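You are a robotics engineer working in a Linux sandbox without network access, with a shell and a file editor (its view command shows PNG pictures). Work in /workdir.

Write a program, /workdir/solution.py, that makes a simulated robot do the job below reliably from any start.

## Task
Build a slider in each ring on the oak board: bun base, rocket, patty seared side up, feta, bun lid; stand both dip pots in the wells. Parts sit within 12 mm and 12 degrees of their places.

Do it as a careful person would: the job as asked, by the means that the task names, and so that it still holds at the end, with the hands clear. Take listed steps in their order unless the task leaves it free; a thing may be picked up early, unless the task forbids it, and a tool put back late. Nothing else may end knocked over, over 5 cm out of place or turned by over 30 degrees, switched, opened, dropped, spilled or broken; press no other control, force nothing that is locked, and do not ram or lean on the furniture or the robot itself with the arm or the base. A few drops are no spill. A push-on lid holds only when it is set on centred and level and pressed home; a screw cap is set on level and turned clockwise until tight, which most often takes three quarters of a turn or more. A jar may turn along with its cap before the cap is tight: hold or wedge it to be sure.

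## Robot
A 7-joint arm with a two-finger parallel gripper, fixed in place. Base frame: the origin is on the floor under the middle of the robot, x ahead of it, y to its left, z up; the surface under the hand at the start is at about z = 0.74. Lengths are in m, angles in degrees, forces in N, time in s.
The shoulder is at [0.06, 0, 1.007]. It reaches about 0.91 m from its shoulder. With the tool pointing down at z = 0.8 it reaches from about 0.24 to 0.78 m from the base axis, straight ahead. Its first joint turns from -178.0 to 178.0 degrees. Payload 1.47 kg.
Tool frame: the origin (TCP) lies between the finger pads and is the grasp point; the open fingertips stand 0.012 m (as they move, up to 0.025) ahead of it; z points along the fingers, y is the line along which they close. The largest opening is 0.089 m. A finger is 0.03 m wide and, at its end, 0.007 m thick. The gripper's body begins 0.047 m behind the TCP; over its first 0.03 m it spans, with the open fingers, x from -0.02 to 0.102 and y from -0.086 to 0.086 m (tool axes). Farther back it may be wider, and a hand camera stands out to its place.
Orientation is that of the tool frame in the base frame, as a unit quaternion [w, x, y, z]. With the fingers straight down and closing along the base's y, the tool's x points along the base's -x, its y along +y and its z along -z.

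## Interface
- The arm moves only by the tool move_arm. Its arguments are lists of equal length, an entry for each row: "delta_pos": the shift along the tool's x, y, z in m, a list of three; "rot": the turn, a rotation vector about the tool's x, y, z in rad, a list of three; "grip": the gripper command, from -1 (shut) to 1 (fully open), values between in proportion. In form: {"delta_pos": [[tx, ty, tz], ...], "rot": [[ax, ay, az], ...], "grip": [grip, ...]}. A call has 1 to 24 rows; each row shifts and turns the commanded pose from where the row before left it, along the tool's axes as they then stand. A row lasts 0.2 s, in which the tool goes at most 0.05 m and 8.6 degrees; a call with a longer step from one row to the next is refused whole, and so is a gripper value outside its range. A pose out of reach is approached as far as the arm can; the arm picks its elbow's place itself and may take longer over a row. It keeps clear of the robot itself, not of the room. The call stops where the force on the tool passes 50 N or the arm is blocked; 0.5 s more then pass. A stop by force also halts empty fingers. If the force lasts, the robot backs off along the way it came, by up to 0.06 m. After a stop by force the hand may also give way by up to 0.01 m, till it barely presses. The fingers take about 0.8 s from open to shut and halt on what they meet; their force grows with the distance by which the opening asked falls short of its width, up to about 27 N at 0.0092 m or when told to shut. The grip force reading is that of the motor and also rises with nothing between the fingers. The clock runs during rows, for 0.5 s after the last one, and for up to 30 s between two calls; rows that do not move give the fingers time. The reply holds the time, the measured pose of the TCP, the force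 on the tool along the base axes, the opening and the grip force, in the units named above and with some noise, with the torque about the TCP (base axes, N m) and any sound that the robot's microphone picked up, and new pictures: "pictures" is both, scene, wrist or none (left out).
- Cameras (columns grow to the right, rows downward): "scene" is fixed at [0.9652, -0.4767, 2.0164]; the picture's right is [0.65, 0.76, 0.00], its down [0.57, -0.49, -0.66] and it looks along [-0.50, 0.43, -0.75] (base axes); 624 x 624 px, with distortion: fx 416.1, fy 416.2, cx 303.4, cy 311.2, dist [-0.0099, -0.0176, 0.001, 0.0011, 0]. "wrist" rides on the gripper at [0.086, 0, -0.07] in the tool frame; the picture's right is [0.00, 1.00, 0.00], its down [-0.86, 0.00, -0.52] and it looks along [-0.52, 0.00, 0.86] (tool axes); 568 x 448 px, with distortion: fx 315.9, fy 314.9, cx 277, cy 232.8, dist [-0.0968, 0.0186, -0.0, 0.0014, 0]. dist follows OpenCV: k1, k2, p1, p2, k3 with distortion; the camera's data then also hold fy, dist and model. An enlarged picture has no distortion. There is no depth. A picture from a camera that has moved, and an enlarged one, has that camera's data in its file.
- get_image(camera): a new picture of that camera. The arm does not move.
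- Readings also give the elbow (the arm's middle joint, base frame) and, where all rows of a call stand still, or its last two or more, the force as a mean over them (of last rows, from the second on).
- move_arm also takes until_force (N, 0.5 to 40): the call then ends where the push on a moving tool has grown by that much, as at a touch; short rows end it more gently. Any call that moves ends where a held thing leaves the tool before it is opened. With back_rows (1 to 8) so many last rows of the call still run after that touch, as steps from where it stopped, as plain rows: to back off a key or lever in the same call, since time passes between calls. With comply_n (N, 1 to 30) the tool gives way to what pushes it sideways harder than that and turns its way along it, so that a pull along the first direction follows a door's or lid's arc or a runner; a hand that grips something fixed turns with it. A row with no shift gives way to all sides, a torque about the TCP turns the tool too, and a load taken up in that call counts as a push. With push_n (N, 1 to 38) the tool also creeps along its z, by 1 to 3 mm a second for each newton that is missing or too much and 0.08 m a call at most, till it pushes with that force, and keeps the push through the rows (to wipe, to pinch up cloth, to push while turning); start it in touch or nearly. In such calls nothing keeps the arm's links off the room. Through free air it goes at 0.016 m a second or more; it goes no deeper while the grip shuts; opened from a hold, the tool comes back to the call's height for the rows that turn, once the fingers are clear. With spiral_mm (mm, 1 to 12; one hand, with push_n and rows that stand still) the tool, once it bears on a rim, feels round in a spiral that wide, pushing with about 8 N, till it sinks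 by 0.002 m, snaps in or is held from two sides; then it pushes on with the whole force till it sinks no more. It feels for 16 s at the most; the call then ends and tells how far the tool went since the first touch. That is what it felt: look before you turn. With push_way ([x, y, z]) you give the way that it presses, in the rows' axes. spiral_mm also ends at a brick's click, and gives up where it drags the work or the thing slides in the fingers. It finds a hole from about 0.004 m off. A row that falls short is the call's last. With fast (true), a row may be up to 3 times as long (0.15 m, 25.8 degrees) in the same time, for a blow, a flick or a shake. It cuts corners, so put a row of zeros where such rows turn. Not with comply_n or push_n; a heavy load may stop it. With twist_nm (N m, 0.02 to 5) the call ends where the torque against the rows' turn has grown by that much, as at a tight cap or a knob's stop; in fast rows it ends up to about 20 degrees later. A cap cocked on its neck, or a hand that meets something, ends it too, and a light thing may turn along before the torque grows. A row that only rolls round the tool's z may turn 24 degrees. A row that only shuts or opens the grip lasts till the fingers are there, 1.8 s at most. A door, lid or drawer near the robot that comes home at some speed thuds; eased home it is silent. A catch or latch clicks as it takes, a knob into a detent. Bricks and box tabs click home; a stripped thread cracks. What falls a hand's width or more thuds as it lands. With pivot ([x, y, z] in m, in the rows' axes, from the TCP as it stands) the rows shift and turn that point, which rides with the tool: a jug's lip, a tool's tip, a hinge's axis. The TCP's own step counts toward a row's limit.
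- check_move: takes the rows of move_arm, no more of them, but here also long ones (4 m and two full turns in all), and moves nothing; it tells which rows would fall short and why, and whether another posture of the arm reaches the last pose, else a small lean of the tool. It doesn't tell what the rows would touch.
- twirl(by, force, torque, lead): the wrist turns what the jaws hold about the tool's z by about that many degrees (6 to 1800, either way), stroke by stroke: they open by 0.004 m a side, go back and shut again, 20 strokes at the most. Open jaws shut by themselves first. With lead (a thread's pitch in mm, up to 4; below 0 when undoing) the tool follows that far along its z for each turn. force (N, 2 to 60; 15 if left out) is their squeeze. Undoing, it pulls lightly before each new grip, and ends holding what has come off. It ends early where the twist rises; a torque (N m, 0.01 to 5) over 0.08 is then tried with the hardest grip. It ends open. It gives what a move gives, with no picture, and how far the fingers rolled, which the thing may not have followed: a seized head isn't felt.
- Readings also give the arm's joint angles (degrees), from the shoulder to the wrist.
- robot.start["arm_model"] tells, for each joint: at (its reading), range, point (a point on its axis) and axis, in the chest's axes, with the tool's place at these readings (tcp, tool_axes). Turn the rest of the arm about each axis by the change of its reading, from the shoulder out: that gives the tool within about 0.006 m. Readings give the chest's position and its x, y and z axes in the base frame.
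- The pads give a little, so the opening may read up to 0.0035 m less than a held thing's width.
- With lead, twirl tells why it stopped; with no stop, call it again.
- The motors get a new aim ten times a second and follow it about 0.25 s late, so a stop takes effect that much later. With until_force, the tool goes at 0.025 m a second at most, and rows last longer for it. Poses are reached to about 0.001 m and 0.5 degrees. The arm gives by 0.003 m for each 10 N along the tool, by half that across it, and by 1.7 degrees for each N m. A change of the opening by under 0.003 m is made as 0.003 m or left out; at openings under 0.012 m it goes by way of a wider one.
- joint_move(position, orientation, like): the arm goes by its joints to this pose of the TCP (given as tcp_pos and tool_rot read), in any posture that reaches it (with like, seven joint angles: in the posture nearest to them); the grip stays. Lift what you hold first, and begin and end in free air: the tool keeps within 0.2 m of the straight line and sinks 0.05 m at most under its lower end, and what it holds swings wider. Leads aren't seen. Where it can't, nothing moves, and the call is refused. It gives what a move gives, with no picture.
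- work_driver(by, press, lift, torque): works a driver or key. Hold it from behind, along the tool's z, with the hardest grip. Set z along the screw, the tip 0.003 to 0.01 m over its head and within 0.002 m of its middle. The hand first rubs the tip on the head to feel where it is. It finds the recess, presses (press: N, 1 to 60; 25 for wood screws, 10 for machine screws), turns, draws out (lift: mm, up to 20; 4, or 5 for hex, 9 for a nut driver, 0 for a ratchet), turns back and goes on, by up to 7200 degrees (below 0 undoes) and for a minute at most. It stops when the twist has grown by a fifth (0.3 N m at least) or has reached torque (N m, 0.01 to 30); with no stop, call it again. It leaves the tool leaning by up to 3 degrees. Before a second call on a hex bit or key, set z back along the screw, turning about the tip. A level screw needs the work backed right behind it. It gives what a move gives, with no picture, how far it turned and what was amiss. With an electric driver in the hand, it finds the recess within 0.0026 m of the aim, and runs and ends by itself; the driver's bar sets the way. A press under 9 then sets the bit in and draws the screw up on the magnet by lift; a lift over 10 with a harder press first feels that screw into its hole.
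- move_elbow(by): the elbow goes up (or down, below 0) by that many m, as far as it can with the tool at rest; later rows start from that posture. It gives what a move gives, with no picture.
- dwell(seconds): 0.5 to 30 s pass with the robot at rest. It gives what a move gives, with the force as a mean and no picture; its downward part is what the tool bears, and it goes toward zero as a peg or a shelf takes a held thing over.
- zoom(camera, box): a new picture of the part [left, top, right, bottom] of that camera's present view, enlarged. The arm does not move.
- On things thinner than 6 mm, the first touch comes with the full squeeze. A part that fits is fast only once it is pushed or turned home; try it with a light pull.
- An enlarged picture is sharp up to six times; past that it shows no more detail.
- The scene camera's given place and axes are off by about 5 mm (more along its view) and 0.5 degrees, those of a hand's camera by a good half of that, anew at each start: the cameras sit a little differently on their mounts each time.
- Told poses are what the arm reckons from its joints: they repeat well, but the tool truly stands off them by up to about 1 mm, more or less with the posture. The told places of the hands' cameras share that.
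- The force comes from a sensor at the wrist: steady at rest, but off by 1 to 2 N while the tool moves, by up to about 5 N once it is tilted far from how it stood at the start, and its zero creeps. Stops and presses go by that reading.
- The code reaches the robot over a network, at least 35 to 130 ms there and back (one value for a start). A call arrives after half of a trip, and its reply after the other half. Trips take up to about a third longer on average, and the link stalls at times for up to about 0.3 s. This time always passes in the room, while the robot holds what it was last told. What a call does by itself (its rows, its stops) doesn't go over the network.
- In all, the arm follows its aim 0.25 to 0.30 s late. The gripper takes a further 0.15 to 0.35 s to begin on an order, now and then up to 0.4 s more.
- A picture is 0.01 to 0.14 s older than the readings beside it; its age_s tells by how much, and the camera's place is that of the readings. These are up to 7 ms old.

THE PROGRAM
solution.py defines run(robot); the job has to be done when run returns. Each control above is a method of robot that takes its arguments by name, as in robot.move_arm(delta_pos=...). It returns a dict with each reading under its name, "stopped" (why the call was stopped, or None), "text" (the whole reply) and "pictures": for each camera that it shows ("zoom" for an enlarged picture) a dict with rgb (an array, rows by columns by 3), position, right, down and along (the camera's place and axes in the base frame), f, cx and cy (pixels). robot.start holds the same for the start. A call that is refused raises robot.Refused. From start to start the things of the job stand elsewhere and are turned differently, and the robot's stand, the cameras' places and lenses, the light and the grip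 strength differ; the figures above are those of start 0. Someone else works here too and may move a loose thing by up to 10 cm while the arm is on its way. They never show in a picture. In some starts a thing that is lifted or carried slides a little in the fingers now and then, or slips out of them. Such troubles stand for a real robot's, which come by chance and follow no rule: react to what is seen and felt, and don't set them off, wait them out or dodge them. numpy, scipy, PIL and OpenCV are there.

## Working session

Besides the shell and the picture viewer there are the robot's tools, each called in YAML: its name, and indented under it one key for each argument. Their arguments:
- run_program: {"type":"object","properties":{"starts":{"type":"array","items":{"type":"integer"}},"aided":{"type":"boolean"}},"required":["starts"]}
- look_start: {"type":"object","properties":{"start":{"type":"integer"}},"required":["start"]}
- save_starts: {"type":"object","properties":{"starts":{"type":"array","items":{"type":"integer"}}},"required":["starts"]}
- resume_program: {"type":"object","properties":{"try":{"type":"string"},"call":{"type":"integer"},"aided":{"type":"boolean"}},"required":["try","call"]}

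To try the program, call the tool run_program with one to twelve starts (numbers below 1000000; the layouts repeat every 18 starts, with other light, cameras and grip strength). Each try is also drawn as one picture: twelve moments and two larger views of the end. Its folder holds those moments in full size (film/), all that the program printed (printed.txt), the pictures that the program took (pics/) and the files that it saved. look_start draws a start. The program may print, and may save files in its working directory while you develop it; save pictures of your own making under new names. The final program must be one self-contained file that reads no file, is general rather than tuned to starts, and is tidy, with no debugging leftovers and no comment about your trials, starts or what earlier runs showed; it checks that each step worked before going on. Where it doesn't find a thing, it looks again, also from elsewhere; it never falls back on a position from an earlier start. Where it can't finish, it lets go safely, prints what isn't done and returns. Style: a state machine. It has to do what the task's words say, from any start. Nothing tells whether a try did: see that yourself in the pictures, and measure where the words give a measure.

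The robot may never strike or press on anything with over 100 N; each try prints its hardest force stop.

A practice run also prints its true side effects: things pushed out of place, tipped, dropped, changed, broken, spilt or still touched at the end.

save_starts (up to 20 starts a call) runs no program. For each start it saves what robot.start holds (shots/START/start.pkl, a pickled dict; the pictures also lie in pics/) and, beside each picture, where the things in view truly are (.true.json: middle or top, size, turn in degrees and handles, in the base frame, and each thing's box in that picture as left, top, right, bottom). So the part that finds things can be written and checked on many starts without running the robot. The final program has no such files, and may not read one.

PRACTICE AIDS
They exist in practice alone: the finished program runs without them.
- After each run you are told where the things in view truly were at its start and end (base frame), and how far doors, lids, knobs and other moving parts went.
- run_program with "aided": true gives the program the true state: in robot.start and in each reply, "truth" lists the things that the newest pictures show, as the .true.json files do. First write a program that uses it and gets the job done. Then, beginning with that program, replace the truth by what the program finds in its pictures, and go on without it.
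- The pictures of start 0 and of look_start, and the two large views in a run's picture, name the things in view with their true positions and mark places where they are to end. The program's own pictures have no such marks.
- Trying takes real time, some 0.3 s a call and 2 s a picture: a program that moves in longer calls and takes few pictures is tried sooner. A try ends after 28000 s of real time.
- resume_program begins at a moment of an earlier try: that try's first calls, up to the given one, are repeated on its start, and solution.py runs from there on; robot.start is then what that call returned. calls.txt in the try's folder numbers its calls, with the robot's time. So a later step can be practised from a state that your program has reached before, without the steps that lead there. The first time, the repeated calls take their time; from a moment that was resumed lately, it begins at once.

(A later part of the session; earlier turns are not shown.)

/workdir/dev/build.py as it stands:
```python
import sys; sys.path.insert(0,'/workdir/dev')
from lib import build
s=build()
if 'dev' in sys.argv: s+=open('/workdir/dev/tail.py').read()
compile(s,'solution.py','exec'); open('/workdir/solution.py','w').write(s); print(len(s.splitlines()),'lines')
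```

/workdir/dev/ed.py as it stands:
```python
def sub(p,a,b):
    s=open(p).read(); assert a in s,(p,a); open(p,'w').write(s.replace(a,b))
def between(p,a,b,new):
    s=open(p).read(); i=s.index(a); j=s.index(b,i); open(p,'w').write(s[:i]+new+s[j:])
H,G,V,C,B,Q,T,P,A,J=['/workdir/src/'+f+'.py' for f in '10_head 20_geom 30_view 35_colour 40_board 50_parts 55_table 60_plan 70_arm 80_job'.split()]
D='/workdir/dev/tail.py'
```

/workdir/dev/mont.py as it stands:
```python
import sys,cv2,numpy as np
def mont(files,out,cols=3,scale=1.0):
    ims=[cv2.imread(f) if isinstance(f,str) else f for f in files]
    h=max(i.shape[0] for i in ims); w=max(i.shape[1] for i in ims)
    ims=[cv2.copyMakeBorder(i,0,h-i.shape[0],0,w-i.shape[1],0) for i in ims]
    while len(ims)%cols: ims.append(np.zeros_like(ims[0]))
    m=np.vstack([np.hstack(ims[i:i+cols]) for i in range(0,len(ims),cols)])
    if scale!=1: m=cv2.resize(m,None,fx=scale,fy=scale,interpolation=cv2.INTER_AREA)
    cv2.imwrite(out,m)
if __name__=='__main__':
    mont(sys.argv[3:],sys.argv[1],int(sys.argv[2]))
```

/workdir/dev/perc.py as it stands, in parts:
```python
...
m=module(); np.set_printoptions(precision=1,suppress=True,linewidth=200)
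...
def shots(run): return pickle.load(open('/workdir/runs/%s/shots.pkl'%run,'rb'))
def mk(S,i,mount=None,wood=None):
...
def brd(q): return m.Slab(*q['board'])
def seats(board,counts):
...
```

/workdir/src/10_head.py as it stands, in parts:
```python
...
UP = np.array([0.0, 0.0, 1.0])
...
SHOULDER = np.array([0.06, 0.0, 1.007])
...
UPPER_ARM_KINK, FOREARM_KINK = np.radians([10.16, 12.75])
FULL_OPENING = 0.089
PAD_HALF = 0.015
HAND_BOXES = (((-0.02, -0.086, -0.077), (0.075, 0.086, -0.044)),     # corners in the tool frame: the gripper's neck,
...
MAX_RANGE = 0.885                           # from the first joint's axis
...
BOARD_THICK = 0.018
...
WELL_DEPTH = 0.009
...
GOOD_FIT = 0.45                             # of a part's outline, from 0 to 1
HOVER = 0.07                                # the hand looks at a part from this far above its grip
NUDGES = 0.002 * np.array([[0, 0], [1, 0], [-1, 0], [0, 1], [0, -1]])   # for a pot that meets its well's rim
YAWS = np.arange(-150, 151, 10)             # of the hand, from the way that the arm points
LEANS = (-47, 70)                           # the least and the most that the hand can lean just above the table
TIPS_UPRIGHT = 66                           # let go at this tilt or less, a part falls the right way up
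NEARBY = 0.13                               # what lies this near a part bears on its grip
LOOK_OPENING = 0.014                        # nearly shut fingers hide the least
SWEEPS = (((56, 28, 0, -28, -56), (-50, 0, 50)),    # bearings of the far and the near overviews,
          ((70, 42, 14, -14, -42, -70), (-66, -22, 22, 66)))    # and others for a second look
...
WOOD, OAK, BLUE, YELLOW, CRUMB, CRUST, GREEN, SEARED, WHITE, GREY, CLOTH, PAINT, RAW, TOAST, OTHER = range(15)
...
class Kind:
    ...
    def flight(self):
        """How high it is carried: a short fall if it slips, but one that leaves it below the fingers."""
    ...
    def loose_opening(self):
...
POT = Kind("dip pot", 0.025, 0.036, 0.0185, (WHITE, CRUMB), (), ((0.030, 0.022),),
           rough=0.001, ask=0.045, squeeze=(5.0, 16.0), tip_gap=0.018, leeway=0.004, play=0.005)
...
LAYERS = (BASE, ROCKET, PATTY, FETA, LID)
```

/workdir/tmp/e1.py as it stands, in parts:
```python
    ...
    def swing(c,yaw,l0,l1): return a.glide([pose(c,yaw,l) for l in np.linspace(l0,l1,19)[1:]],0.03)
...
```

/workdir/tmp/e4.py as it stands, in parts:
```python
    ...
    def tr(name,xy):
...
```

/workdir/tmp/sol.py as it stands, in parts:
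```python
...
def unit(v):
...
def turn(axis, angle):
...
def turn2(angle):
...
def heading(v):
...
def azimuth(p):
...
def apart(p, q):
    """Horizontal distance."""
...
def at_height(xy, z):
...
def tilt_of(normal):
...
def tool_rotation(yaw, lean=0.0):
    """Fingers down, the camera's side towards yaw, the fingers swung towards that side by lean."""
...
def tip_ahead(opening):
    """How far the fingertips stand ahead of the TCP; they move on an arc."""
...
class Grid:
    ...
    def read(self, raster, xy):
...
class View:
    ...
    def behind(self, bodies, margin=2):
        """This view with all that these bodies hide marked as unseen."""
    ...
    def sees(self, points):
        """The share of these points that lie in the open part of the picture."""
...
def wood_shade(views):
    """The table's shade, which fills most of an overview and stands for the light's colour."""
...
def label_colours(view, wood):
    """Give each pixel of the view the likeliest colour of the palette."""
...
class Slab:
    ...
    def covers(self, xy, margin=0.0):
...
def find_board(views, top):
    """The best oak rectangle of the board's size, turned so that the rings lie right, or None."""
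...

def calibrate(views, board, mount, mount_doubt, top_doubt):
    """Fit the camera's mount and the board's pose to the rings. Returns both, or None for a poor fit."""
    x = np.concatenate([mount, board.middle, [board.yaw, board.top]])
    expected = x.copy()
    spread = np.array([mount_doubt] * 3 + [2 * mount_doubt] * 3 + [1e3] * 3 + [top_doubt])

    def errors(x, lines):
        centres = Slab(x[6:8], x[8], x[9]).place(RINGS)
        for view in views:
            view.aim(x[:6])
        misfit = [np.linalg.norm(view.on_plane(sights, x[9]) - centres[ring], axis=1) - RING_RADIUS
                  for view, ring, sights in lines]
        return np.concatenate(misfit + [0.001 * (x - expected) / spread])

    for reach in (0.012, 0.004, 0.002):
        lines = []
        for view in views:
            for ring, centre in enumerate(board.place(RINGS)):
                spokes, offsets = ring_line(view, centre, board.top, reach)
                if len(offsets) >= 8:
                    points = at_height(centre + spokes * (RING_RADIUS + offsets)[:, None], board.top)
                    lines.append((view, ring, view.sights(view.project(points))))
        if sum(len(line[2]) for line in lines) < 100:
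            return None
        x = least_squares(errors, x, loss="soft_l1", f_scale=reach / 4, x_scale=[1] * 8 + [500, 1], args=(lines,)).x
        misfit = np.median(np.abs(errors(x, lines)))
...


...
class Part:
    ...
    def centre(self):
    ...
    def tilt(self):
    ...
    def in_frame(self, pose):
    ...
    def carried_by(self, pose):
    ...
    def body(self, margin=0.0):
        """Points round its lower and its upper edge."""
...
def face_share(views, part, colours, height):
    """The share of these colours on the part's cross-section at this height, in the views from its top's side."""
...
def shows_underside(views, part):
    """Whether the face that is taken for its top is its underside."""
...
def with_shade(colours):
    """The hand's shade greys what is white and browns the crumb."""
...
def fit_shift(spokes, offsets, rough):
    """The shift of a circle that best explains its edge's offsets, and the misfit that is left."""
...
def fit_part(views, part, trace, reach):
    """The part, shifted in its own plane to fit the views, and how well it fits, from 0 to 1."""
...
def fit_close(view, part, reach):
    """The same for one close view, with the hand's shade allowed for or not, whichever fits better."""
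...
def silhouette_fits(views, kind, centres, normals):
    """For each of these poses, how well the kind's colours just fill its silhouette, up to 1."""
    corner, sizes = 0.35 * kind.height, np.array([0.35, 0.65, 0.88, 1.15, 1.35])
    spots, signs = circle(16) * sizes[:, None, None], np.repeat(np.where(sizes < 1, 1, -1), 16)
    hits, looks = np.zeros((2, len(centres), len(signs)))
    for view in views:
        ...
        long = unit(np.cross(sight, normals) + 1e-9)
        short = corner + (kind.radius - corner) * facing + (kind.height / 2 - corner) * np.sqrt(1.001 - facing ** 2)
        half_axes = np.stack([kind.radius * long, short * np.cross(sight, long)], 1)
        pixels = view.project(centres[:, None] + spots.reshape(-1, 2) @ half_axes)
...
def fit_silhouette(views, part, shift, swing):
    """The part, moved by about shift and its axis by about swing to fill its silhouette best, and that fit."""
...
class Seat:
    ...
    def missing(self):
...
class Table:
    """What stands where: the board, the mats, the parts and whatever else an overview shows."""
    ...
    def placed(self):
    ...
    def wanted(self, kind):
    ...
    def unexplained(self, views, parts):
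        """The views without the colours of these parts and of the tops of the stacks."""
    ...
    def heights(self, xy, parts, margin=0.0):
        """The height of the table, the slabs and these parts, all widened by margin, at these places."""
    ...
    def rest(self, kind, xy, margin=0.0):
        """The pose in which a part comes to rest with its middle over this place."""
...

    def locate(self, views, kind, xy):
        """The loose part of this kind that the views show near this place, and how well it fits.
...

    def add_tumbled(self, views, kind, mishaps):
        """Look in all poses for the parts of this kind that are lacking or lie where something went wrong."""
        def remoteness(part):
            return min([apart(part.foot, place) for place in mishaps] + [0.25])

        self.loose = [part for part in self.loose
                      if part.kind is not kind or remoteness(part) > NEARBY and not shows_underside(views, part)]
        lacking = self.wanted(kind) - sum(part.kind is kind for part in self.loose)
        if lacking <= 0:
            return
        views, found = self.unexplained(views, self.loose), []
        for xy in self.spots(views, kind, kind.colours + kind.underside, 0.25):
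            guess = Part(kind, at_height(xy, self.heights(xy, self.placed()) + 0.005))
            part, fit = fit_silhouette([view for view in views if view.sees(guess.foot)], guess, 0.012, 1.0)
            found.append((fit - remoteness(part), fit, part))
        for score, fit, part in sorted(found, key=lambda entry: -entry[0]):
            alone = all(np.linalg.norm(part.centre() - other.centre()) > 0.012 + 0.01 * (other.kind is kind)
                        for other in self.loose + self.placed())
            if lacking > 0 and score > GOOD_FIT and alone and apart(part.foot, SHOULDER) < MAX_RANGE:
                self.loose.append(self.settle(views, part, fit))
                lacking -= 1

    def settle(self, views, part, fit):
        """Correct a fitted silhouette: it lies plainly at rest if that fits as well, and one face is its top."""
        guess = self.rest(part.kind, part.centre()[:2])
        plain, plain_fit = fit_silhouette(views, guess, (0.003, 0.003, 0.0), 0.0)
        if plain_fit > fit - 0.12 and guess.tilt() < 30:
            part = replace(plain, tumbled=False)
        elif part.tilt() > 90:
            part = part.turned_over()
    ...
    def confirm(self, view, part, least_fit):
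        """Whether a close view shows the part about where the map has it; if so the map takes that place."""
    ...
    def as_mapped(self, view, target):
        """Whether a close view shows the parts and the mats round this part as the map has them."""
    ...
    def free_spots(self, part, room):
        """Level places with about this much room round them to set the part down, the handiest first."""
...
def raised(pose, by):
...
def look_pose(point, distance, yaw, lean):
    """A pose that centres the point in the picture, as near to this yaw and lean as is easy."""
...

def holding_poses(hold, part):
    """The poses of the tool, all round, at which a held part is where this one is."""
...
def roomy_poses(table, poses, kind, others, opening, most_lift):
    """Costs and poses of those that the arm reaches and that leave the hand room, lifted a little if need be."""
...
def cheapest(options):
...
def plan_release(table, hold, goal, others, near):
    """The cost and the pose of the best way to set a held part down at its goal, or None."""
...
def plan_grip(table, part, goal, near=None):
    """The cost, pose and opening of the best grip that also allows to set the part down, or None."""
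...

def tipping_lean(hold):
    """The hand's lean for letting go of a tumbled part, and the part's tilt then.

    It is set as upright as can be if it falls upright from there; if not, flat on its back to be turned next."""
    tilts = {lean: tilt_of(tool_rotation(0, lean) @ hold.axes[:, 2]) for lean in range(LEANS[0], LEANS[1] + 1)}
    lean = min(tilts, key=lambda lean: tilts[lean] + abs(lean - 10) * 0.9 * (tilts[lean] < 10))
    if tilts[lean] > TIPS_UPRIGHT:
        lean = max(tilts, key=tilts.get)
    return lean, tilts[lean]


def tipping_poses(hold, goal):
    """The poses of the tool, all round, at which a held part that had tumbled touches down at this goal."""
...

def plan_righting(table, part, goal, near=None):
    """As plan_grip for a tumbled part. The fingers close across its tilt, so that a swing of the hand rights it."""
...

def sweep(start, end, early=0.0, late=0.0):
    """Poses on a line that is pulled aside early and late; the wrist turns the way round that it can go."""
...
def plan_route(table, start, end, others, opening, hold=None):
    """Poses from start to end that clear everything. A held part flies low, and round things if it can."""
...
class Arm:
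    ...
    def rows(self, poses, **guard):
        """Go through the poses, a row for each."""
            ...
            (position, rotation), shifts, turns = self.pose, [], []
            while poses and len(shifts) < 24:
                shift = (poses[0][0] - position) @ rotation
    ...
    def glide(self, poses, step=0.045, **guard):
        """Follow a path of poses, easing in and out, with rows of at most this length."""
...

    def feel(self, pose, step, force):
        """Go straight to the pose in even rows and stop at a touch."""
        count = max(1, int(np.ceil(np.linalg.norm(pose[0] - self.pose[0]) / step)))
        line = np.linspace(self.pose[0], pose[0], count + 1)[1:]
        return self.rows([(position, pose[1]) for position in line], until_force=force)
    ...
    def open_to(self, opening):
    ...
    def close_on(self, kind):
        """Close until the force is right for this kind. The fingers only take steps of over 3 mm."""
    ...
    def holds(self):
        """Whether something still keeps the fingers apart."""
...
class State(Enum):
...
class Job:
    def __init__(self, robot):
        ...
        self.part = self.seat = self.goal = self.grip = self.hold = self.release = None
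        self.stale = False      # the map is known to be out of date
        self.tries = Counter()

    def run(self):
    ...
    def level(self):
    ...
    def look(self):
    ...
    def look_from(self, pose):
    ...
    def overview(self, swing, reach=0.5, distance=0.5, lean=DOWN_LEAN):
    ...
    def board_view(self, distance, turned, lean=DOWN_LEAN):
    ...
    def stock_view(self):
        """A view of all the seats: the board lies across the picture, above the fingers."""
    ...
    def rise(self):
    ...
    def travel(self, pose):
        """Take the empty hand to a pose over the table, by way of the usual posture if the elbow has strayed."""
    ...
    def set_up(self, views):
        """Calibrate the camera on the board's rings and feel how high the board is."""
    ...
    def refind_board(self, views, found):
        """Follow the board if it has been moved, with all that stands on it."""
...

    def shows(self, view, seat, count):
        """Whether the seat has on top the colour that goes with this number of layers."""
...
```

```bash
cd /workdir; cat > tmp/t3.py <<'EOF'
import sys; sys.path.insert(0,'/workdir/dev')
from perc import *
from collections import defaultdict
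NK={'bun base':m.BASE,'bun lid':m.LID,'rocket tuft':m.ROCKET,'goat patty':m.PATTY,'feta slice':m.FETA,'dip pot':m.POT}
R=defaultdict(list)
for run in sys.argv[1:]:
    S=shots(run); I=[i for i,q in enumerate(S[:12]) if q['tag'].startswith('SURVEY')]; q=S[I[-1]+1]
    V=[mk(S,i,q['mount']) for i in I[:8]]; B=brd(q)
    tb=m.Table(V,B,seats(B,[0]*5))
    for p in tb.loose:
        if p.kind is m.POT: continue
        f=m.fit_part(V,p,m.colour_edge,.008)[1]
        W=tb.unexplained(V,[o for o in tb.loose if o is not p])
        g=m.Part(p.kind,p.foot+[.005,-.004,.005]); s,fit=m.fit_silhouette([v for v in W if v.sees(g.foot)],g,.012,1.)
        pl,pf=m.fit_silhouette(W,tb.rest(p.kind,s.centre()[:2]),(.003,.003,0),0)
        r=tb.settle(W,s,fit)
        R[p.kind.name].append((f,fit,fit-pf,min(s.tilt(),180-s.tilt()),m.apart(r.foot,p.foot)*1e3,m.face_share(V,p,p.kind.underside,p.kind.height)))
        if r.tumbled or p.tumbled: print(run,p.kind.name,p.foot*1e3,'tilt %.0f -> %.0f'%(p.tilt(),r.tilt()),np.round(R[p.kind.name][-1],2).tolist())
np.set_printoptions(precision=2)
for k,v in R.items(): print(k,len(v),'\n',np.percentile(v,[0,10,50,90,100],axis=0).T)
EOF
(python3 tmp/t3.py 009_start36 009_start37 009_start38 009_start39 > tmp/o1.txt &); python3 tmp/t3.py 010_start40 010_start41 010_start42 010_start43; sleep 5; cat tmp/o1.txt
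```

```text
010_start40 patty [ 392.8 -396.8  739.6] tilt 0 -> 29 [0.85, 0.89, 0.14, 29.0, 4.49, 0.0]
010_start40 rocket [ 758.  -347.1  739.6] tilt 0 -> 24 [0.69, 0.84, 0.13, 24.23, 2.0, 0.0]
010_start41 patty [ 307.8 -258.   745.5] tilt 11 -> 32 [0.83, 0.91, 0.15, 32.14, 0.74, 0.0]
010_start42 patty [ 402.3 -307.5  748. ] tilt 0 -> 26 [0.86, 0.89, 0.12, 25.64, 4.49, 0.02]
010_start42 patty [ 306.5 -259.9  748. ] tilt 0 -> 30 [0.79, 0.91, 0.17, 29.9, 5.09, 0.03]
010_start42 bun lid [340.8 282.6 748. ] tilt 0 -> 24 [0.69, 0.94, 0.12, 23.9, 5.2, 0.0]
010_start42 rocket [ 530.  -207.7  748. ] tilt 0 -> 31 [0.65, 0.86, 0.13, 31.45, 1.87, 0.0]
010_start43 patty [ 456.3 -420.1  747.9] tilt 0 -> 28 [0.88, 0.91, 0.15, 27.61, 3.32, 0.01]
010_start43 patty [ 359.  -372.8  745.4] tilt 12 -> 32 [0.83, 0.92, 0.16, 32.29, 2.52, 0.02]
patty 12 
 [[ 0.79  0.83  0.88  0.93  0.94]
 [ 0.89  0.89  0.91  0.92  0.93]
 [ 0.08  0.11  0.12  0.16  0.17]
 [25.35 25.72 29.41 32.27 33.28]
 [ 0.38  0.46  2.49  4.49  5.09]
 [ 0.    0.    0.01  0.03  0.04]]
bun base 12 
 [[0.82 0.84 0.85 0.87 0.87]
 [0.94 0.96 0.99 0.99 1.  ]
 [0.01 0.01 0.03 0.04 0.05]
 [1.39 3.09 6.06 7.91 9.46]
 [0.21 0.72 1.53 2.84 2.95]
 [0.   0.   0.   0.   0.  ]]
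feta 12 
 [[ 0.73  0.78  0.83  0.87  0.87]
 [ 0.98  0.98  1.    1.    1.  ]
 [ 0.    0.02  0.04  0.06  0.06]
 [ 7.42  7.99 10.17 12.68 18.09]
 [ 0.78  0.89  1.29  1.88  2.06]
 [ 0.    0.    0.    0.    0.  ]]
bun lid 12 
 [[ 0.69  0.73  0.83  0.84  0.86]
 [ 0.92  0.92  0.95  0.98  1.  ]
 [ 0.    0.02  0.06  0.09  0.12]
 [ 2.39  8.18 23.2  28.42 28.76]
 [ 0.15  0.27  1.04  1.78  5.2 ]
 [ 0.    0.    0.    0.    0.  ]]
rocket 12 
 [[ 0.65  0.69  0.72  0.76  0.78]
 [ 0.82  0.84  0.85  0.9   0.9 ]
 [ 0.02  0.04  0.06  0.12  0.13]
 [11.53 16.55 24.15 31.73 34.39]
 [ 0.55  1.36  1.93  2.64  2.99]
 [ 0.    0.    0.    0.    0.  ]]
009_start36 patty [ 326.1 -300.3  738.5] tilt 0 -> 22 [0.86, 0.96, 0.12, 21.79, 5.02, 0.0]
009_start36 rocket [ 780.2 -233.9  738.5] tilt 0 -> 28 [0.7, 0.92, 0.16, 28.31, 2.31, 0.0]
009_start37 patty [ 450.5 -197.2  747.7] tilt 0 -> 28 [0.86, 0.88, 0.14, 27.91, 5.51, 0.03]
009_start37 patty [ 315.7 -210.9  747.7] tilt 0 -> 23 [0.64, 0.94, 0.33, 23.27, 20.18, 0.0]
009_start38 patty [ 467.5 -244.6  748.1] tilt 0 -> 24 [0.87, 0.88, 0.12, 23.72, 3.88, 0.06]
009_start38 rocket [426.9 -83.9 740.1] tilt 0 -> 29 [0.72, 0.92, 0.14, 28.96, 3.33, 0.0]
009_start39 patty [ 474.9 -374.9  747.7] tilt 0 -> 28 [0.94, 0.93, 0.12, 27.54, 3.41, 0.02]
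009_start39 rocket [ 254.  -173.5  744.4] tilt 10 -> 23 [0.74, 0.98, 0.2, 22.99, 2.88, 0.0]
patty 12 
 [[ 0.62  0.66  0.88  0.93  0.94]
 [ 0.73  0.88  0.9   0.94  0.96]
 [ 0.07  0.08  0.1   0.13  0.33]
 [21.79 23.32 27.72 32.46 42.6 ]
 [ 0.11  0.23  3.65  5.46 20.18]
 [ 0.    0.    0.02  0.04  0.06]]
bun lid 12 
 [[ 0.73  0.77  0.84  0.87  0.93]
 [ 0.93  0.93  0.97  1.    1.  ]
 [ 0.    0.01  0.06  0.1   0.1 ]
 [ 3.86  7.18 19.78 25.57 27.43]
 [ 0.47  0.53  1.46  2.61  3.37]
 [ 0.    0.    0.    0.    0.  ]]
feta 12 
 [[ 0.66  0.78  0.83  0.89  0.92]
 [ 0.99  1.    1.    1.    1.  ]
 [ 0.    0.    0.01  0.04  0.08]
 [ 3.47  4.99 10.16 14.72 54.71]
 [ 0.34  0.62  1.07  1.59  1.97]
 [ 0.    0.    0.    0.    0.  ]]
bun base 12 
 [[ 0.75  0.79  0.87  0.88  0.89]
 [ 0.94  0.97  0.99  1.    1.  ]
 [ 0.01  0.02  0.03  0.07  0.09]
 [ 0.49  5.27  8.74 16.98 21.92]
 [ 0.83  1.14  1.74  3.79  5.96]
 [ 0.    0.    0.    0.    0.02]]
rocket 12 
 [[ 0.69  0.7   0.73  0.74  0.78]
 [ 0.81  0.84  0.87  0.92  0.98]
 [ 0.02  0.03  0.07  0.16  0.2 ]
 [ 6.8  10.88 16.75 28.04 28.96]
 [ 1.76  1.92  2.98  3.78  7.13]
 [ 0.    0.    0.    0.    0.  ]]
```

```bash
cd /workdir; cat > tmp/edit3.py <<'EOF'
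import sys; sys.path.insert(0,'/workdir/dev')
from ed import *
sub(Q,'''    corner, sizes = 0.35 * kind.height, np.array([0.35, 0.65, 0.88, 1.15, 1.35])
''','''    radius, corner = kind.outline[0][1], 0.4 * kind.height
    sizes = np.array([0.35, 0.65, 0.86, 1.15, 1.35])
''')
sub(Q,'''        short = corner + (kind.radius - corner) * facing + (kind.height / 2 - corner) * np.sqrt(1.001 - facing ** 2)
        half_axes = np.stack([kind.radius * long,''','''        short = corner + (radius - corner) * facing + (kind.height / 2 - corner) * np.sqrt(1.001 - facing ** 2)
        half_axes = np.stack([radius * long,''')
sub(T,'''        plain, plain_fit = fit_silhouette(views, guess, (0.003, 0.003, 0.0), 0.0)
        if plain_fit > fit - 0.12 and guess.tilt() < 30:
            part = replace(plain, tumbled=False)
''','''        plain, plain_fit = fit_silhouette(views, guess, 0.003, 0.0)
        if plain_fit > fit - 0.08 and -0.005 < plain.foot[2] - guess.foot[2] < 0.009 and guess.tilt() < 30:
            part = replace(guess, foot=at_height(plain.foot, guess.foot[2]))
''')
EOF
python3 tmp/edit3.py
python3 - <<'EOF'
import re
s=open('/workdir/tmp/t3.py').read()
s=s.replace("(.003,.003,0),0)",".003,0); dz=(pl.foot-tb.rest(p.kind,s.centre()[:2]).foot)[2]*1e3")
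s=s.replace("m.apart(r.foot,p.foot)*1e3,m.face_share(V,p,p.kind.underside,p.kind.height)","tr(p),tr(r),dz")
s=s.replace("    for p in tb.loose:","    TT=[t for i in I for t in S[i]['truth']]; tr=lambda p:min(m.apart(t['centre'],p.centre()) for t in TT)*1e3\n    for p in tb.loose:")
s=s.replace("print(k,len(v),'\\n',np.percentile(v,[0,10,50,90,100],axis=0).T)","print(k,len(v),*np.percentile(v,[0,50,100],axis=0).T)")
open('/workdir/tmp/t3.py','w').write(s)
EOF
(python3 tmp/t3.py 009_start36 009_start37 009_start38 009_start39 > tmp/o1.txt &); python3 tmp/t3.py 010_start40 010_start41 010_start42 010_start43; sleep 5; cat tmp/o1.txt; python3 tmp/t2.py | grep -B1 -A1 -E "plain"
```

```text
010_start40 patty [ 392.8 -396.8  739.6] tilt 0 -> 24 [0.85, 0.96, 0.08, 23.99, 1.44, 1.07, 8.06]
010_start41 patty [ 307.8 -258.   745.5] tilt 11 -> 25 [0.83, 0.97, 0.09, 24.9, 3.18, 2.29, 3.57]
010_start41 rocket [ 365.8 -134.9  748.1] tilt 0 -> 4 [0.73, 0.91, 0.05, 3.97, 4.31, 2.61, -5.85]
010_start42 patty [ 306.5 -259.9  748. ] tilt 0 -> 23 [0.79, 0.98, 0.1, 23.4, 1.24, 1.55, 0.66]
010_start42 rocket [ 530.  -207.7  748. ] tilt 0 -> 19 [0.65, 0.89, 0.09, 19.17, 5.24, 4.22, -2.42]
010_start43 patty [ 359.  -372.8  745.4] tilt 12 -> 28 [0.83, 0.96, 0.09, 27.65, 1.24, 1.3, 6.66]
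010_start43 rocket [ 607.2 -395.9  747.9] tilt 0 -> 8 [0.78, 0.88, 0.01, 7.99, 3.21, 2.98, -5.7]
patty 12 [0.79 0.88 0.94] [0.96 0.98 1.  ] [0.02 0.05 0.1 ] [ 9.89 21.43 27.65] [1.16 1.81 3.18] [0.09 1.92 2.89] [0.66 3.71 8.06]
bun base 12 [0.82 0.85 0.87] [0.94 0.98 0.99] [-0.    0.01  0.01] [1.33 4.08 7.61] [0.44 2.7  3.9 ] [0.05 2.57 4.71] [0.94 3.21 4.39]
feta 12 [0.73 0.83 0.87] [0.98 1.   1.  ] [0.   0.01 0.03] [ 4.64  8.02 13.03] [0.9  1.92 2.95] [0.62 1.93 3.17] [-0.21  2.48  5.83]
bun lid 12 [0.69 0.83 0.86] [0.96 0.97 0.99] [0.   0.02 0.08] [ 2.51 16.93 25.49] [0.8  2.61 4.73] [0.71 2.9  4.79] [-2.37 -1.22  1.54]
rocket 12 [0.65 0.72 0.78] [0.83 0.87 0.91] [-0.01  0.02  0.09] [ 3.97 14.45 24.21] [0.85 2.21 5.24] [0.19 1.62 4.22] [-5.85 -2.49 -0.4 ]
009_start36 patty [ 326.1 -300.3  738.5] tilt 0 -> 19 [0.86, 0.94, 0.09, 18.97, 1.13, 1.61, 9.5]
009_start36 rocket [ 780.2 -233.9  738.5] tilt 0 -> 17 [0.7, 0.91, 0.1, 17.11, 0.78, 0.72, -0.61]
009_start37 feta [ 226.4 -212.8  739.7] tilt 0 -> 6 [0.79, 1.0, 0.0, 5.94, 2.4, 7.08, -14.18]
009_start37 rocket [278.  -86.4 747.7] tilt 0 -> 88 [0.73, 0.94, 0.12, 87.65, 1.11, 21.61, 1.82]
009_start37 patty [ 315.7 -210.9  747.7] tilt 0 -> 25 [0.64, 0.96, 0.22, 25.08, 0.93, 20.25, -5.85]
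009_start38 rocket [ 387.1 -170.7  740.1] tilt 0 -> 12 [0.7, 0.9, 0.05, 12.12, 2.26, 2.29, -5.24]
009_start39 rocket [ 254.  -173.5  744.4] tilt 10 -> 22 [0.74, 0.99, 0.16, 21.83, 2.83, 30.46, 8.11]
009_start39 patty [ 262.  -297.7  745.7] tilt 12 -> 28 [0.62, 0.81, 0.1, 27.98, 2.63, 4.03, 1.25]
patty 12 [0.62 0.88 0.94] [0.81 0.97 1.  ] [0.   0.04 0.22] [13.36 17.09 27.98] [0.14 1.1  2.63] [ 0.46  2.27 20.25] [-5.85  4.29  9.5 ]
bun lid 12 [0.73 0.84 0.93] [0.95 0.98 1.  ] [-0.    0.02  0.05] [ 3.12 17.08 24.63] [0.55 1.67 2.19] [0.33 1.45 3.29] [-3.77 -0.6   3.3 ]
feta 12 [0.66 0.83 0.92] [1. 1. 1.] [0.   0.   0.04] [ 2.83  7.19 11.96] [0.18 1.06 2.4 ] [0.6  1.38 7.08] [-14.18   2.07   4.16]
bun base 12 [0.75 0.87 0.89] [0.94 0.99 1.  ] [-0.    0.01  0.03] [ 2.39  7.95 20.69] [0.23 1.18 3.58] [0.58 1.62 2.41] [1.4  4.48 6.63]
rocket 12 [0.69 0.73 0.78] [0.82 0.9  0.99] [0.01 0.04 0.16] [ 2.25 14.62 87.65] [0.65 2.15 4.65] [ 0.61  2.57 30.46] [-5.24 -1.65  8.11]
    sil bun lid 5 [356. 135. 818.] -> [359. 181. 818.] tilt 31 fit 0.12 
    sil bun lid 10 [361. 278. 753.] -> [361. 278. 761.] tilt 12 fit 0.65 plain
010_start37 7.3s 3 [('bun lid', [361.0, 278.0, 764.0], 127, -88)]
--
    sil bun lid 4 [ 661. -100.  840.] -> [638. -96. 767.] tilt 80 fit 0.23 
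    sil bun lid 9 [556.  61. 740.] -> [556.  63. 761.] tilt 0 fit 0.96 plain
010_start43 8.7s 4 [('bun lid', [556.0, 61.0, 760.0], 168, -144)]
--
    sil patty 5 [752. 112. 743.] -> [758. 124. 748.] tilt 164 fit 0.81 
    sil patty 12 [758. 124. 738.] -> [757. 122. 752.] tilt 0 fit 0.77 plain
    sil bun lid 5 [268. 460. 743.] -> [273. 462. 791.] tilt 110 fit 0.20 
```

```bash
cd /workdir; cat > tmp/edit4.py <<'EOF'
import sys; sys.path.insert(0,'/workdir/dev')
from ed import *
between(T,'    def add_tumbled','    def settle','''    def add_tumbled(self, views, kind, mishaps):
        """Look in all poses for parts of this kind that are lacking or in doubt, best near these places."""
        doubted = [part for part in self.loose if part.kind is kind and self.in_doubt(views, part, mishaps)]
        self.loose = [part for part in self.loose if part not in doubted]
        lacking = self.wanted(kind) - sum(part.kind is kind for part in self.loose)
        if lacking <= 0:
            return
        rest, found = self.unexplained(views, self.loose), []
        for xy in self.spots(rest, kind, kind.colours + kind.underside, 0.25):
            guess = Part(kind, at_height(xy, self.heights(xy, self.placed()) + 0.005))
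            part, fit = fit_silhouette([view for view in rest if view.sees(guess.foot)], guess, 0.012, 1.0)
            found.append((fit - min([apart(part.foot, place) for place in mishaps] + [0.25]), fit, part))
        found = [self.settle(rest, part, fit) for score, fit, part in sorted(found, key=lambda entry: -entry[0])
                 if score > GOOD_FIT and apart(part.foot, SHOULDER) < MAX_RANGE]
        for part in found + [part for part in doubted if not shows_underside(views, part)]:
            if lacking and all(apart(part.foot, other.foot) > kind.radius for other in self.loose if other.kind is kind):
                self.loose.append(part)
                lacking -= 1

    @staticmethod
    def in_doubt(views, part, mishaps):
        """The more has gone wrong near a part, the better it has to fit."""
        count = sum(apart(part.foot, place) < NEARBY for place in mishaps)
        return shows_underside(views, part) or fit_part(views, part, colour_edge, 0.008)[1] < GOOD_FIT + 0.14 * count

''')
sub(T,"plain_fit > fit - 0.08 and -0.005 < plain.foot[2] - guess.foot[2] < 0.009 and","plain_fit > fit - 0.1 and -0.007 < plain.foot[2] - guess.foot[2] < 0.013 and")
between(P,'def tipping_lean','def tipping_poses','''def tipping_lean(hold):
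    """The hand's lean for letting go of a tumbled part, and the part's tilt then.

    It is set as upright as can be if it falls upright from there; if not, flat on its back to be turned next."""
    tilts = {lean: tilt_of(tool_rotation(0, lean) @ hold.axes[:, 2]) for lean in range(LEANS[0], LEANS[1] + 1)}
    lean = (min if min(tilts.values()) <= TIPS_UPRIGHT else max)(tilts, key=tilts.get)
    return lean, tilts[lean]


''')
between(P,'def plan_righting','def sweep','''def righting_grips(table, part, others, opening, lean):
    """Costs and poses of grips across a part's tilt: the best from either side at this lean."""
    rotations = [tool_rotation(yaw, lean) for yaw in azimuth(part.foot) + YAWS]
    poses = [(part.centre() - (tip_ahead(part.kind.ask) - 0.010) * rotation[:, 2], rotation)
             for rotation in rotations if abs(rotation[:, 1] @ part.axes[:, 2]) < 0.22]
    sides = {}
    for cost, pose in roomy_poses(table, poses, part.kind, others, opening, 0.014):
        side = np.cross(pose[1][:, 1], UP) @ part.axes[:, 2] > 0
        sides.setdefault(side, []).append((cost + 10 * abs(pose[1][:, 1] @ part.axes[:, 2]), pose))
    return [cheapest(options) for options in sides.values()]


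def plan_righting(table, part, goal):
    """As plan_grip for a tumbled part, which a swing of the hand rights. The goal must have room for a second swing."""
    opening, options = 2 * (part.kind.radius + 0.012), []
    others = [other for other in table.loose + table.placed() if other is not part]
    for lean in range(LEANS[1], -31, -10) if righting_grips(table, goal, others, opening, LEANS[1]) else ():
        for cost, pose in righting_grips(table, part, others, opening, lean):
            hold = part.in_frame(pose)
            if release := plan_release(table, hold, goal, others, pose[1]):
                tilt = tipping_lean(hold)[1]
                options.append((cost + release[0] + (tilt / 10 if tilt <= TIPS_UPRIGHT else 30), pose, opening))
    return cheapest(options)


''')

sub(A,'''    def feel(self, pose, step, force):
        """Go straight to the pose in even rows and stop at a touch."""
        count = max(1, int(np.ceil(np.linalg.norm(pose[0] - self.pose[0]) / step)))
''','''    def feel(self, pose, step, force):
        """Go straight to the pose in one call of even rows and stop at a touch."""
        count = int(np.clip(np.ceil(np.linalg.norm(pose[0] - self.pose[0]) / step), 1, MAX_ROWS))
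''')
sub(A,'len(shifts) < 24','len(shifts) < MAX_ROWS')
sub(H,'FULL_OPENING = 0.089\n','MAX_ROWS = 24\nFULL_OPENING = 0.089\n')

s=open(B).read()
s=s.replace('''def calibrate(''','''def board_marks(view, board):
    """The spokes and offsets of all the rings and wells that a view shows within 5 mm of their places."""
    traces = [trace(view, centre, board.top, 0.005)
              for trace, places in ((ring_line, RINGS), (well_rim, WELLS)) for centre in board.place(places)]
    return [np.concatenate(column) for column in zip(*traces)]


def calibrate(''')
open(B,'w').write(s)

s=open(J).read()
head=s[:s.index('    def shows(self')]
head=head.replace("""        self.stale = False      # the map is known to be out of date
""","""        self.stale = False      # the map is known to be out of date
        self.mishaps = []       # the kinds of the parts with which something went wrong, and where
""")
open(J,'w').write(head+'''    def shows(self, views, seat, count):
        """Whether the seat has on top the colour that goes with this number of layers."""
        top = seat.pose(self.board, max(count - 1, 0))
        height, colours = (top.kind.outline[-1][0], with_shade(top.kind.colours)) if count else (0.0, (OAK, WOOD))
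        return face_share(views, top, colours, height) > 0.65

    def note_top(self, seat, layer, part):
        """Make this part the seat's top layer if it is in its place; if it is not, it counts as loose."""
        lenience = 0.003 * (self.tries[seat, layer] >= 3 or self.tries["checked", seat, layer] > 0)
        in_place = apart(part.foot, seat.pose(self.board, layer).foot) < part.kind.leeway + lenience
        seat.parts[layer:] = [part] if in_place else []
        self.tries["checked", seat, layer] = int(in_place)
        return in_place

    def take_stock(self, views):
        """Strike from each seat's record the layers that the views show to be gone or out of place."""
        for seat in self.seats:
            for layer in reversed(range(len(seat.parts))):
                part, fit = fit_part(views, seat.pose(self.board, layer), colour_edge, 0.020)
                if fit > GOOD_FIT and (layer == len(seat.parts) - 1 or self.shows(views, seat, layer + 1)):
                    self.note_top(seat, layer, part)
                    break
            else:
                if self.shows(views, seat, 0):
                    seat.parts.clear()

    def board_in_place(self, view):
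        """Whether a close view shows rings and wells where they are expected."""
        spokes, offsets = board_marks(view, self.board)
        shift, misfit = fit_shift(spokes, offsets, 0.0005)
        return (np.abs(misfit) < 0.0012).sum() >= max(10, len(misfit) / 2) and np.linalg.norm(shift) < 0.004

    def note_mishap(self, part):
        self.mishaps.append((part.kind, part.foot[:2].copy()))
        self.stale = True

    def mishap_views(self):
        """Views from three sides of the place where something last went wrong."""
        offset = self.mishaps[-1][1] - SHOULDER[:2]
        place = at_height(SHOULDER[:2] + unit(offset) * np.clip(np.linalg.norm(offset), 0.3, 0.62), self.level())
        return [self.look_from(look_pose(place, 0.33, azimuth(place) + turned, 5)) for turned in (-100, 0, 100)]

    # -- the states

    def do_survey(self):
        self.rise()
        self.arm.open_to(LOOK_OPENING)
        side = 1 if azimuth(self.arm.pose[0]) > 0 else -1
        outer, inner = SWEEPS[(self.tries[State.SURVEY] - 1) % 2]
        views = self.mishap_views() if self.mishaps else []
        far = [self.look_from(self.overview(side * swing)) for swing in outer]
        views += far + [self.look_from(self.overview(side * swing, 0.21, 0.46, 0)) for swing in inner]
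        if self.table is None:
            self.wood = wood_shade(far)
            for view in views:
                label_colours(view, self.wood)
        found = find_board(views, self.level() + BOARD_THICK)
        if found and self.table:
            self.refind_board(views, found)
            views.append(self.stock_view())
            self.take_stock(views)
        elif found:
            self.board = found
            found = self.set_up(views)
        if not found:
            self.tries["no board"] += 1
            return State.SURVEY if self.tries["no board"] < 4 else State.END
        self.table, self.stale = Table(views, self.board, self.seats, self.mishaps), False
        return State.CHOOSE

    def do_choose(self):
        if self.stale:
            return State.SURVEY
        open_seats = [seat for seat in self.seats if seat.missing()]
        if not open_seats:
            return State.REVIEW
        for kind in LAYERS + (POT,):
            seats = [seat for seat in open_seats if seat.missing()[0] is kind and self.tries[seat, len(seat.parts)] < 7]
            if seats and self.assign(kind, seats):
                return State.APPROACH
            if seats and self.tries["no", kind] < 3:
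                self.tries["no", kind] += 1
                return State.SURVEY
        return State.END

    def assign(self, kind, seats):
        """Choose a part that can be gripped and a seat for it; what lies in the seat's way is moved first."""
        goals = {seat: seat.pose(self.board, len(seat.parts)) for seat in seats}
        parts = [part for part in self.table.loose if part.kind is kind and self.tries[self.place_key(part)] < 6]
        parts.sort(key=lambda part: (self.tries[self.place_key(part)] // 2, apart(part.foot, self.board.middle)))
        for part in parts:
            nearest, *_, farthest = sorted(seats * 2, key=lambda seat: apart(goals[seat].foot, part.foot))
            self.seat = nearest if self.board.covers(part.foot) else farthest
            self.part, self.goal = part, goals[self.seat]
            for other in self.table.loose:
                if other is not part and apart(other.foot, self.goal.foot) < other.kind.radius + kind.radius + 0.012:
                    self.part, self.seat = other, None
            if self.plan():
                return True
        return False

    @staticmethod
    def place_key(part):
        return part.kind, *np.round(part.foot[:2] / 0.04)

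    def plan(self):
        """Plan the grip. A tumbled part and a pot that may stand askew are first set down on level ground."""
        part = self.part
        if part.tumbled or part.kind is POT and self.table.may_stand_askew(part):
            self.seat = None
        for goal in [self.goal] if self.seat else self.table.free_spots(part, 0.09 if part.tumbled else 0.06):
            self.goal, self.grip = goal, (plan_righting if part.tumbled else plan_grip)(self.table, part, goal)
            if self.grip:
                return True
        return False

    def do_approach(self):
        _, pose, self.arm.ask = self.grip
        place, mapped = self.place_key(self.part), self.part.foot
        self.tries[place] += 1
        if not self.travel(raised(pose, HOVER)):
            return State.RECOVER
        view = self.look()
        if not self.table.confirm(view, self.part, GOOD_FIT if self.tries[place] == 1 else 0.25):
            self.note_mishap(self.part)
            return State.SURVEY
        if not self.table.as_mapped(view, self.part) and self.tries[place] == 1:
            return State.SURVEY
        if self.part.tumbled:
            self.grip = self.grip[0], (pose[0] + self.part.foot - mapped, pose[1]), self.grip[2]
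        else:
            self.grip = plan_grip(self.table, self.part, self.goal, near=pose[1])
        return State.GRIP if self.grip else State.CHOOSE

    def do_grip(self):
        _, pose, self.arm.ask = self.grip
        over = raised(pose, np.ptp(self.part.body()[:, 2]) - self.part.kind.tip_gap + 0.012)
        if not self.arm.glide(sweep(self.arm.pose, raised(pose, HOVER - 0.01))[1:] + [over], 0.03):
            return State.RECOVER
        if not self.arm.feel(pose, 0.004, 3.5):
            if self.arm.pose[0][2] > pose[0][2] + 0.004:
                return State.RECOVER
            self.arm.glide([raised(self.arm.pose, 0.002)])
        else:
            self.arm.rows([pose])
        if not self.arm.close_on(self.part.kind):
            return State.RECOVER
        self.hold = squared_up(self.part.in_frame(self.arm.pose))
        self.table.loose.remove(self.part)
        return State.CARRY if self.arm.glide([raised(self.arm.pose, 0.012)], 0.012) else State.RECOVER

    def held(self):
        return self.hold.carried_by(self.arm.pose)

    def do_carry(self):
        release = plan_release(self.table, self.hold, self.goal, self.others(), self.arm.pose[1])
        if release is None or not self.arm.holds():
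            return State.RECOVER
        self.release = release[1]
        over = raised(self.release, self.hold.kind.flight() + (self.seat.depth if self.seat else 0.0))
        route = plan_route(self.table, self.arm.pose, over, self.others(), self.arm.opening, self.hold)
        if not (self.arm.glide(route, 0.03) and self.arm.holds()):
            return State.RECOVER
        return State.AIM if self.seat else State.SET_DOWN

    def do_aim(self):
        view, held = self.look(), self.held()
        seen, fit = fit_close(view, held, 0.016)
        slid = fit > 0.3 and abs((seen.foot - held.foot) @ held.axes[:, 0]) > held.kind.play
        view = view.behind([held.body(0.003), seen.body(0.003)] + [part.body() for part in self.table.placed()])
        self.stale = not self.board_in_place(view)
        if (slid or self.stale) and self.doubt():
            return self.set_aside()
        if self.seat.depth and fit > 0.3:
            shift, _ = fit_shift(*well_rim(view, self.goal.foot[:2], self.board.top, 0.005), 0.0005)
            shift = np.clip(shift - (seen.foot - held.foot)[:2], -0.004, 0.004)
            self.release = self.release[0] + at_height(shift, 0.0), self.release[1]
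        return State.SET_DOWN

    def doubt(self):
        """Count a doubt about this layer of the seat, and tell whether to act on it."""
        key = "doubts", self.seat, len(self.seat.parts)
        self.tries[key] += 1
        return self.tries[key] <= 2

    def set_aside(self):
        """Make a free spot the goal of the held part."""
        spots = self.table.free_spots(self.held(), 0.06)
        self.seat = None
        self.goal = next((spot for spot in spots if plan_release(
            self.table, self.hold, spot, self.others(), self.arm.pose[1])), self.goal)
        return State.CARRY

    def sink_pot(self):
        """Lower the held pot into its well, with small nudges if it meets the rim. True once it is in."""
        position, rotation = self.release
        for nudge in at_height(NUDGES, 0.0) @ turn("z", heading(rotation[:, 0])).T:
            pose = position + nudge, rotation
            self.arm.glide([raised(pose, WELL_DEPTH + 0.005)], 0.012)
            self.arm.feel(raised(pose, -0.003), 0.001, 4.0)
            if self.arm.pose[0][2] < position[2] + 0.5 * WELL_DEPTH:
                return True
        return False

    def do_set_down(self):
        if self.seat and self.seat.depth:
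            if not self.sink_pot():
                return State.RECOVER
        elif self.arm.feel(raised(self.release, -0.006 if self.seat else -0.015), 0.001, 2.0):
            if self.seat and self.doubt():
                return State.RECOVER
        elif self.seat and self.arm.pose[0][2] > self.release[0][2] + 0.010 and self.doubt():
            return State.RECOVER
        self.arm.open_to(self.hold.kind.loose_opening())
        self.hold = None
        self.arm.ask += 0.004
        return State.CHECK if self.arm.glide([raised(self.arm.pose, HOVER)], 0.03) else State.RECOVER

    def do_check(self):
        if self.part.tumbled:
            self.note_mishap(self.goal)
            return State.SURVEY
        view = self.look()
        if self.seat is None:
            self.table.loose.append(self.goal)
            self.stale |= not self.table.confirm(view, self.goal, GOOD_FIT)
            return State.CHOOSE
        layer = len(self.seat.parts)
        self.tries[self.seat, layer] += 1
        self.seat.parts.append(self.goal)
        part, fit = fit_close(view, self.goal, 0.020)
        on_board = self.board_in_place(view.behind([other.body() for other in self.table.placed()]))
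        if not (fit > GOOD_FIT and self.note_top(self.seat, layer, part) and on_board):
            self.note_mishap(self.goal)
        return State.CHOOSE

    def do_recover(self):
        self.note_mishap(self.held() if self.hold else self.part)
        if self.hold and self.arm.holds():
            self.tries["knocks"] += 1
            if self.tries["knocks"] < 8:
                return self.set_aside()
            for _ in range(6):
                if not self.arm.feel(raised(self.arm.pose, -0.024), 0.001, 2.5):
                    break
        self.hold = None
        self.arm.open_to(max(self.arm.ask, self.part.kind.loose_opening()))
        return State.SURVEY

    def do_review(self):
        self.rise()
        self.arm.open_to(LOOK_OPENING)
        self.take_stock([self.board_view(0.36, -80), self.stock_view(), self.board_view(0.36, 80)])
        return State.SURVEY if any(seat.missing() for seat in self.seats) else State.END


def run(robot):
    Job(robot).run()
''')
sub(P,'def holding_poses','''def squared_up(hold):
    """A part in the tool frame, once the closing fingers have centred it and turned it square to themselves."""
    normal, across = unit(hold.axes[:, 2] * [1, 0, 1]), np.array([0.0, -1.0, 0.0])
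    return replace(hold, foot=hold.centre() * [1, 0, 1] - hold.kind.height / 2 * normal,
                   axes=np.stack([np.cross(across, normal), across, normal], 1))


def holding_poses''')
sub(T,'    def locate(','''    def may_stand_askew(self, pot):
        return self.board.covers(pot.foot) or self.rest(POT, pot.foot[:2], 0.008).tilt() > 2

    def locate(''')
EOF
python3 tmp/edit4.py; python3 dev/build.py dev
cat > tmp/t4.py <<'EOF'
import sys; sys.path.insert(0,'/workdir/dev')
from perc import *
from collections import defaultdict
KN={k.name:k for k in m.LAYERS+(m.POT,)}
NK={'bun base':m.BASE,'bun lid':m.LID,'rocket tuft':m.ROCKET,'goat patty':m.PATTY,'feta slice':m.FETA,'dip pot':m.POT}
R=defaultdict(list); rng=np.random.default_rng(0)
def stat(v,B):
    sp,of=m.board_marks(v,B); sh,mf=m.fit_shift(sp,of,.0005); return (np.abs(mf)<.0012).sum(),len(mf),np.linalg.norm(sh)*1e3
for run in sys.argv[1:]:
    S=shots(run)
    for i,q in enumerate(S):
        tag=q['tag'].split()[0]
        if tag not in('AIM','CHECK') or q['seat'] is None: continue
        v=mk(S,i); B=brd(q); ss=seats(B,[len(x) for x in q['seats']]); k=KN[q['goal'][0]]
        bodies=[p.body() for s in ss for p in s.parts]
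        if tag=='AIM': bodies.append(m.Part(k,q['hold'][1],q['hold'][2]).carried_by((q['p'],q['R'])).body(.003))
        else:
            g=m.Part(k,q['goal'][1]); bodies.append(g.body()); p,f=m.fit_close(v,g,.02)
            ts=[t for t in q['truth'] if NK.get(t['name']) is k and m.apart(t['centre'],p.foot)<.02]
            if ts: R['fit '+k.name].append((f,m.apart(ts[0]['centre'],p.foot)*1e3))
        w=v.behind(bodies); a=stat(w,B); ok=lambda a:a[0]>=max(10,a[1]/2) and a[2]<4
        R[tag].append((*a,a[0]/max(a[1],1)))
        if not ok(a): print(run,q['n'],q['tag'],a)
        d=m.turn2(rng.uniform(0,360))@[rng.uniform(.012,.08),0]; a=stat(w,m.replace(B,middle=B.middle+d)); R['moved'].append((*a,ok(a)))
np.set_printoptions(precision=2)
for k,v in R.items(): print(k,len(v),*np.percentile(v,[0,10,50,100],axis=0).T, np.mean(v,0)[-1].round(2))
EOF
python3 tmp/t4.py 009_start36 009_start37 009_start38 009_start39 010_start40 010_start41 010_start42 010_start43
```

```text
1617 linesTraceback (most recent call last):
  File "/workdir/tmp/t4.py", line 13, in <module>
    if tag not in('AIM','CHECK') or q['seat'] is None: continue
                                    ~^^^^^^^^
KeyError: 'seat'
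```

```bash
cd /workdir; sed -i "s/q\['seat'\] is None/q.get('seat') is None/" tmp/t4.py; python3 tmp/t4.py 009_start36 009_start37 009_start38 009_start39 010_start37 010_start40 010_start41 010_start42 010_start43 | tail -50
```

```text
010_start37 498 CHECK dip pot (np.int64(0), 0, np.float64(0.0))
010_start40 136 AIM rocket (np.int64(3), 3, np.float64(0.42190121282077114))
010_start40 152 AIM rocket (np.int64(0), 0, np.float64(0.0))
010_start40 404 AIM feta (np.int64(0), 0, np.float64(0.0))
010_start40 634 AIM bun lid (np.int64(0), 0, np.float64(0.0))
010_start40 761 AIM dip pot (np.int64(8), 8, np.float64(0.5282809992641977))
010_start40 809 CHECK dip pot (np.int64(0), 0, np.float64(0.0))
010_start41 141 AIM rocket (np.int64(5), 5, np.float64(0.4049595887560459))
010_start41 157 AIM rocket (np.int64(0), 0, np.float64(0.0))
010_start41 295 AIM feta (np.int64(0), 0, np.float64(0.0))
010_start41 343 AIM bun lid (np.int64(0), 0, np.float64(0.0))
010_start41 384 AIM dip pot (np.int64(9), 9, np.float64(0.5412415610669454))
010_start41 489 CHECK dip pot (np.int64(0), 0, np.float64(0.0))
010_start42 147 AIM rocket (np.int64(0), 0, np.float64(0.0))
010_start42 195 AIM patty (np.int64(0), 0, np.float64(0.0))
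010_start42 244 AIM feta (np.int64(0), 0, np.float64(0.0))
010_start42 292 AIM bun lid (np.int64(0), 0, np.float64(0.0))
010_start42 396 CHECK dip pot (np.int64(0), 0, np.float64(0.0))
010_start43 372 AIM bun lid (np.int64(0), 0, np.float64(0.0))
010_start43 530 CHECK dip pot (np.int64(0), 0, np.float64(0.0))
AIM 92 [  0.    0.   42.5 114. ] [  0.    0.   42.5 115. ] [0.   0.   0.81 2.45] [0. 0. 1. 1.] 0.87
moved 173 [ 0.  1.  5. 26.] [ 0.  2. 15. 66.] [0.   0.23 1.52 4.2 ] [0. 0. 0. 1.] 0.05
fit bun base 15 [0.86 0.87 0.88 0.89] [0.95 1.03 1.74 4.27] 2.03
CHECK 81 [  0.  36.  73. 133.] [  0.  36.  75. 133.] [0.   0.37 0.88 2.06] [0.   0.88 1.   1.  ] 0.92
fit rocket 15 [0.69 0.7  0.73 0.77] [1.34 1.44 3.03 5.26] 2.9
fit patty 15 [0.72 0.79 0.87 0.92] [0.73 1.02 2.16 3.72] 2.05
fit feta 14 [0.84 0.86 0.89 0.93] [0.81 0.85 2.15 3.19] 2.02
fit bun lid 12 [0.61 0.65 0.67 0.73] [0.29 0.49 2.07 3.13] 1.86
fit dip pot 2 [0.88 0.88 0.89 0.91] [0.25 0.37 0.88 1.52] 0.88
```

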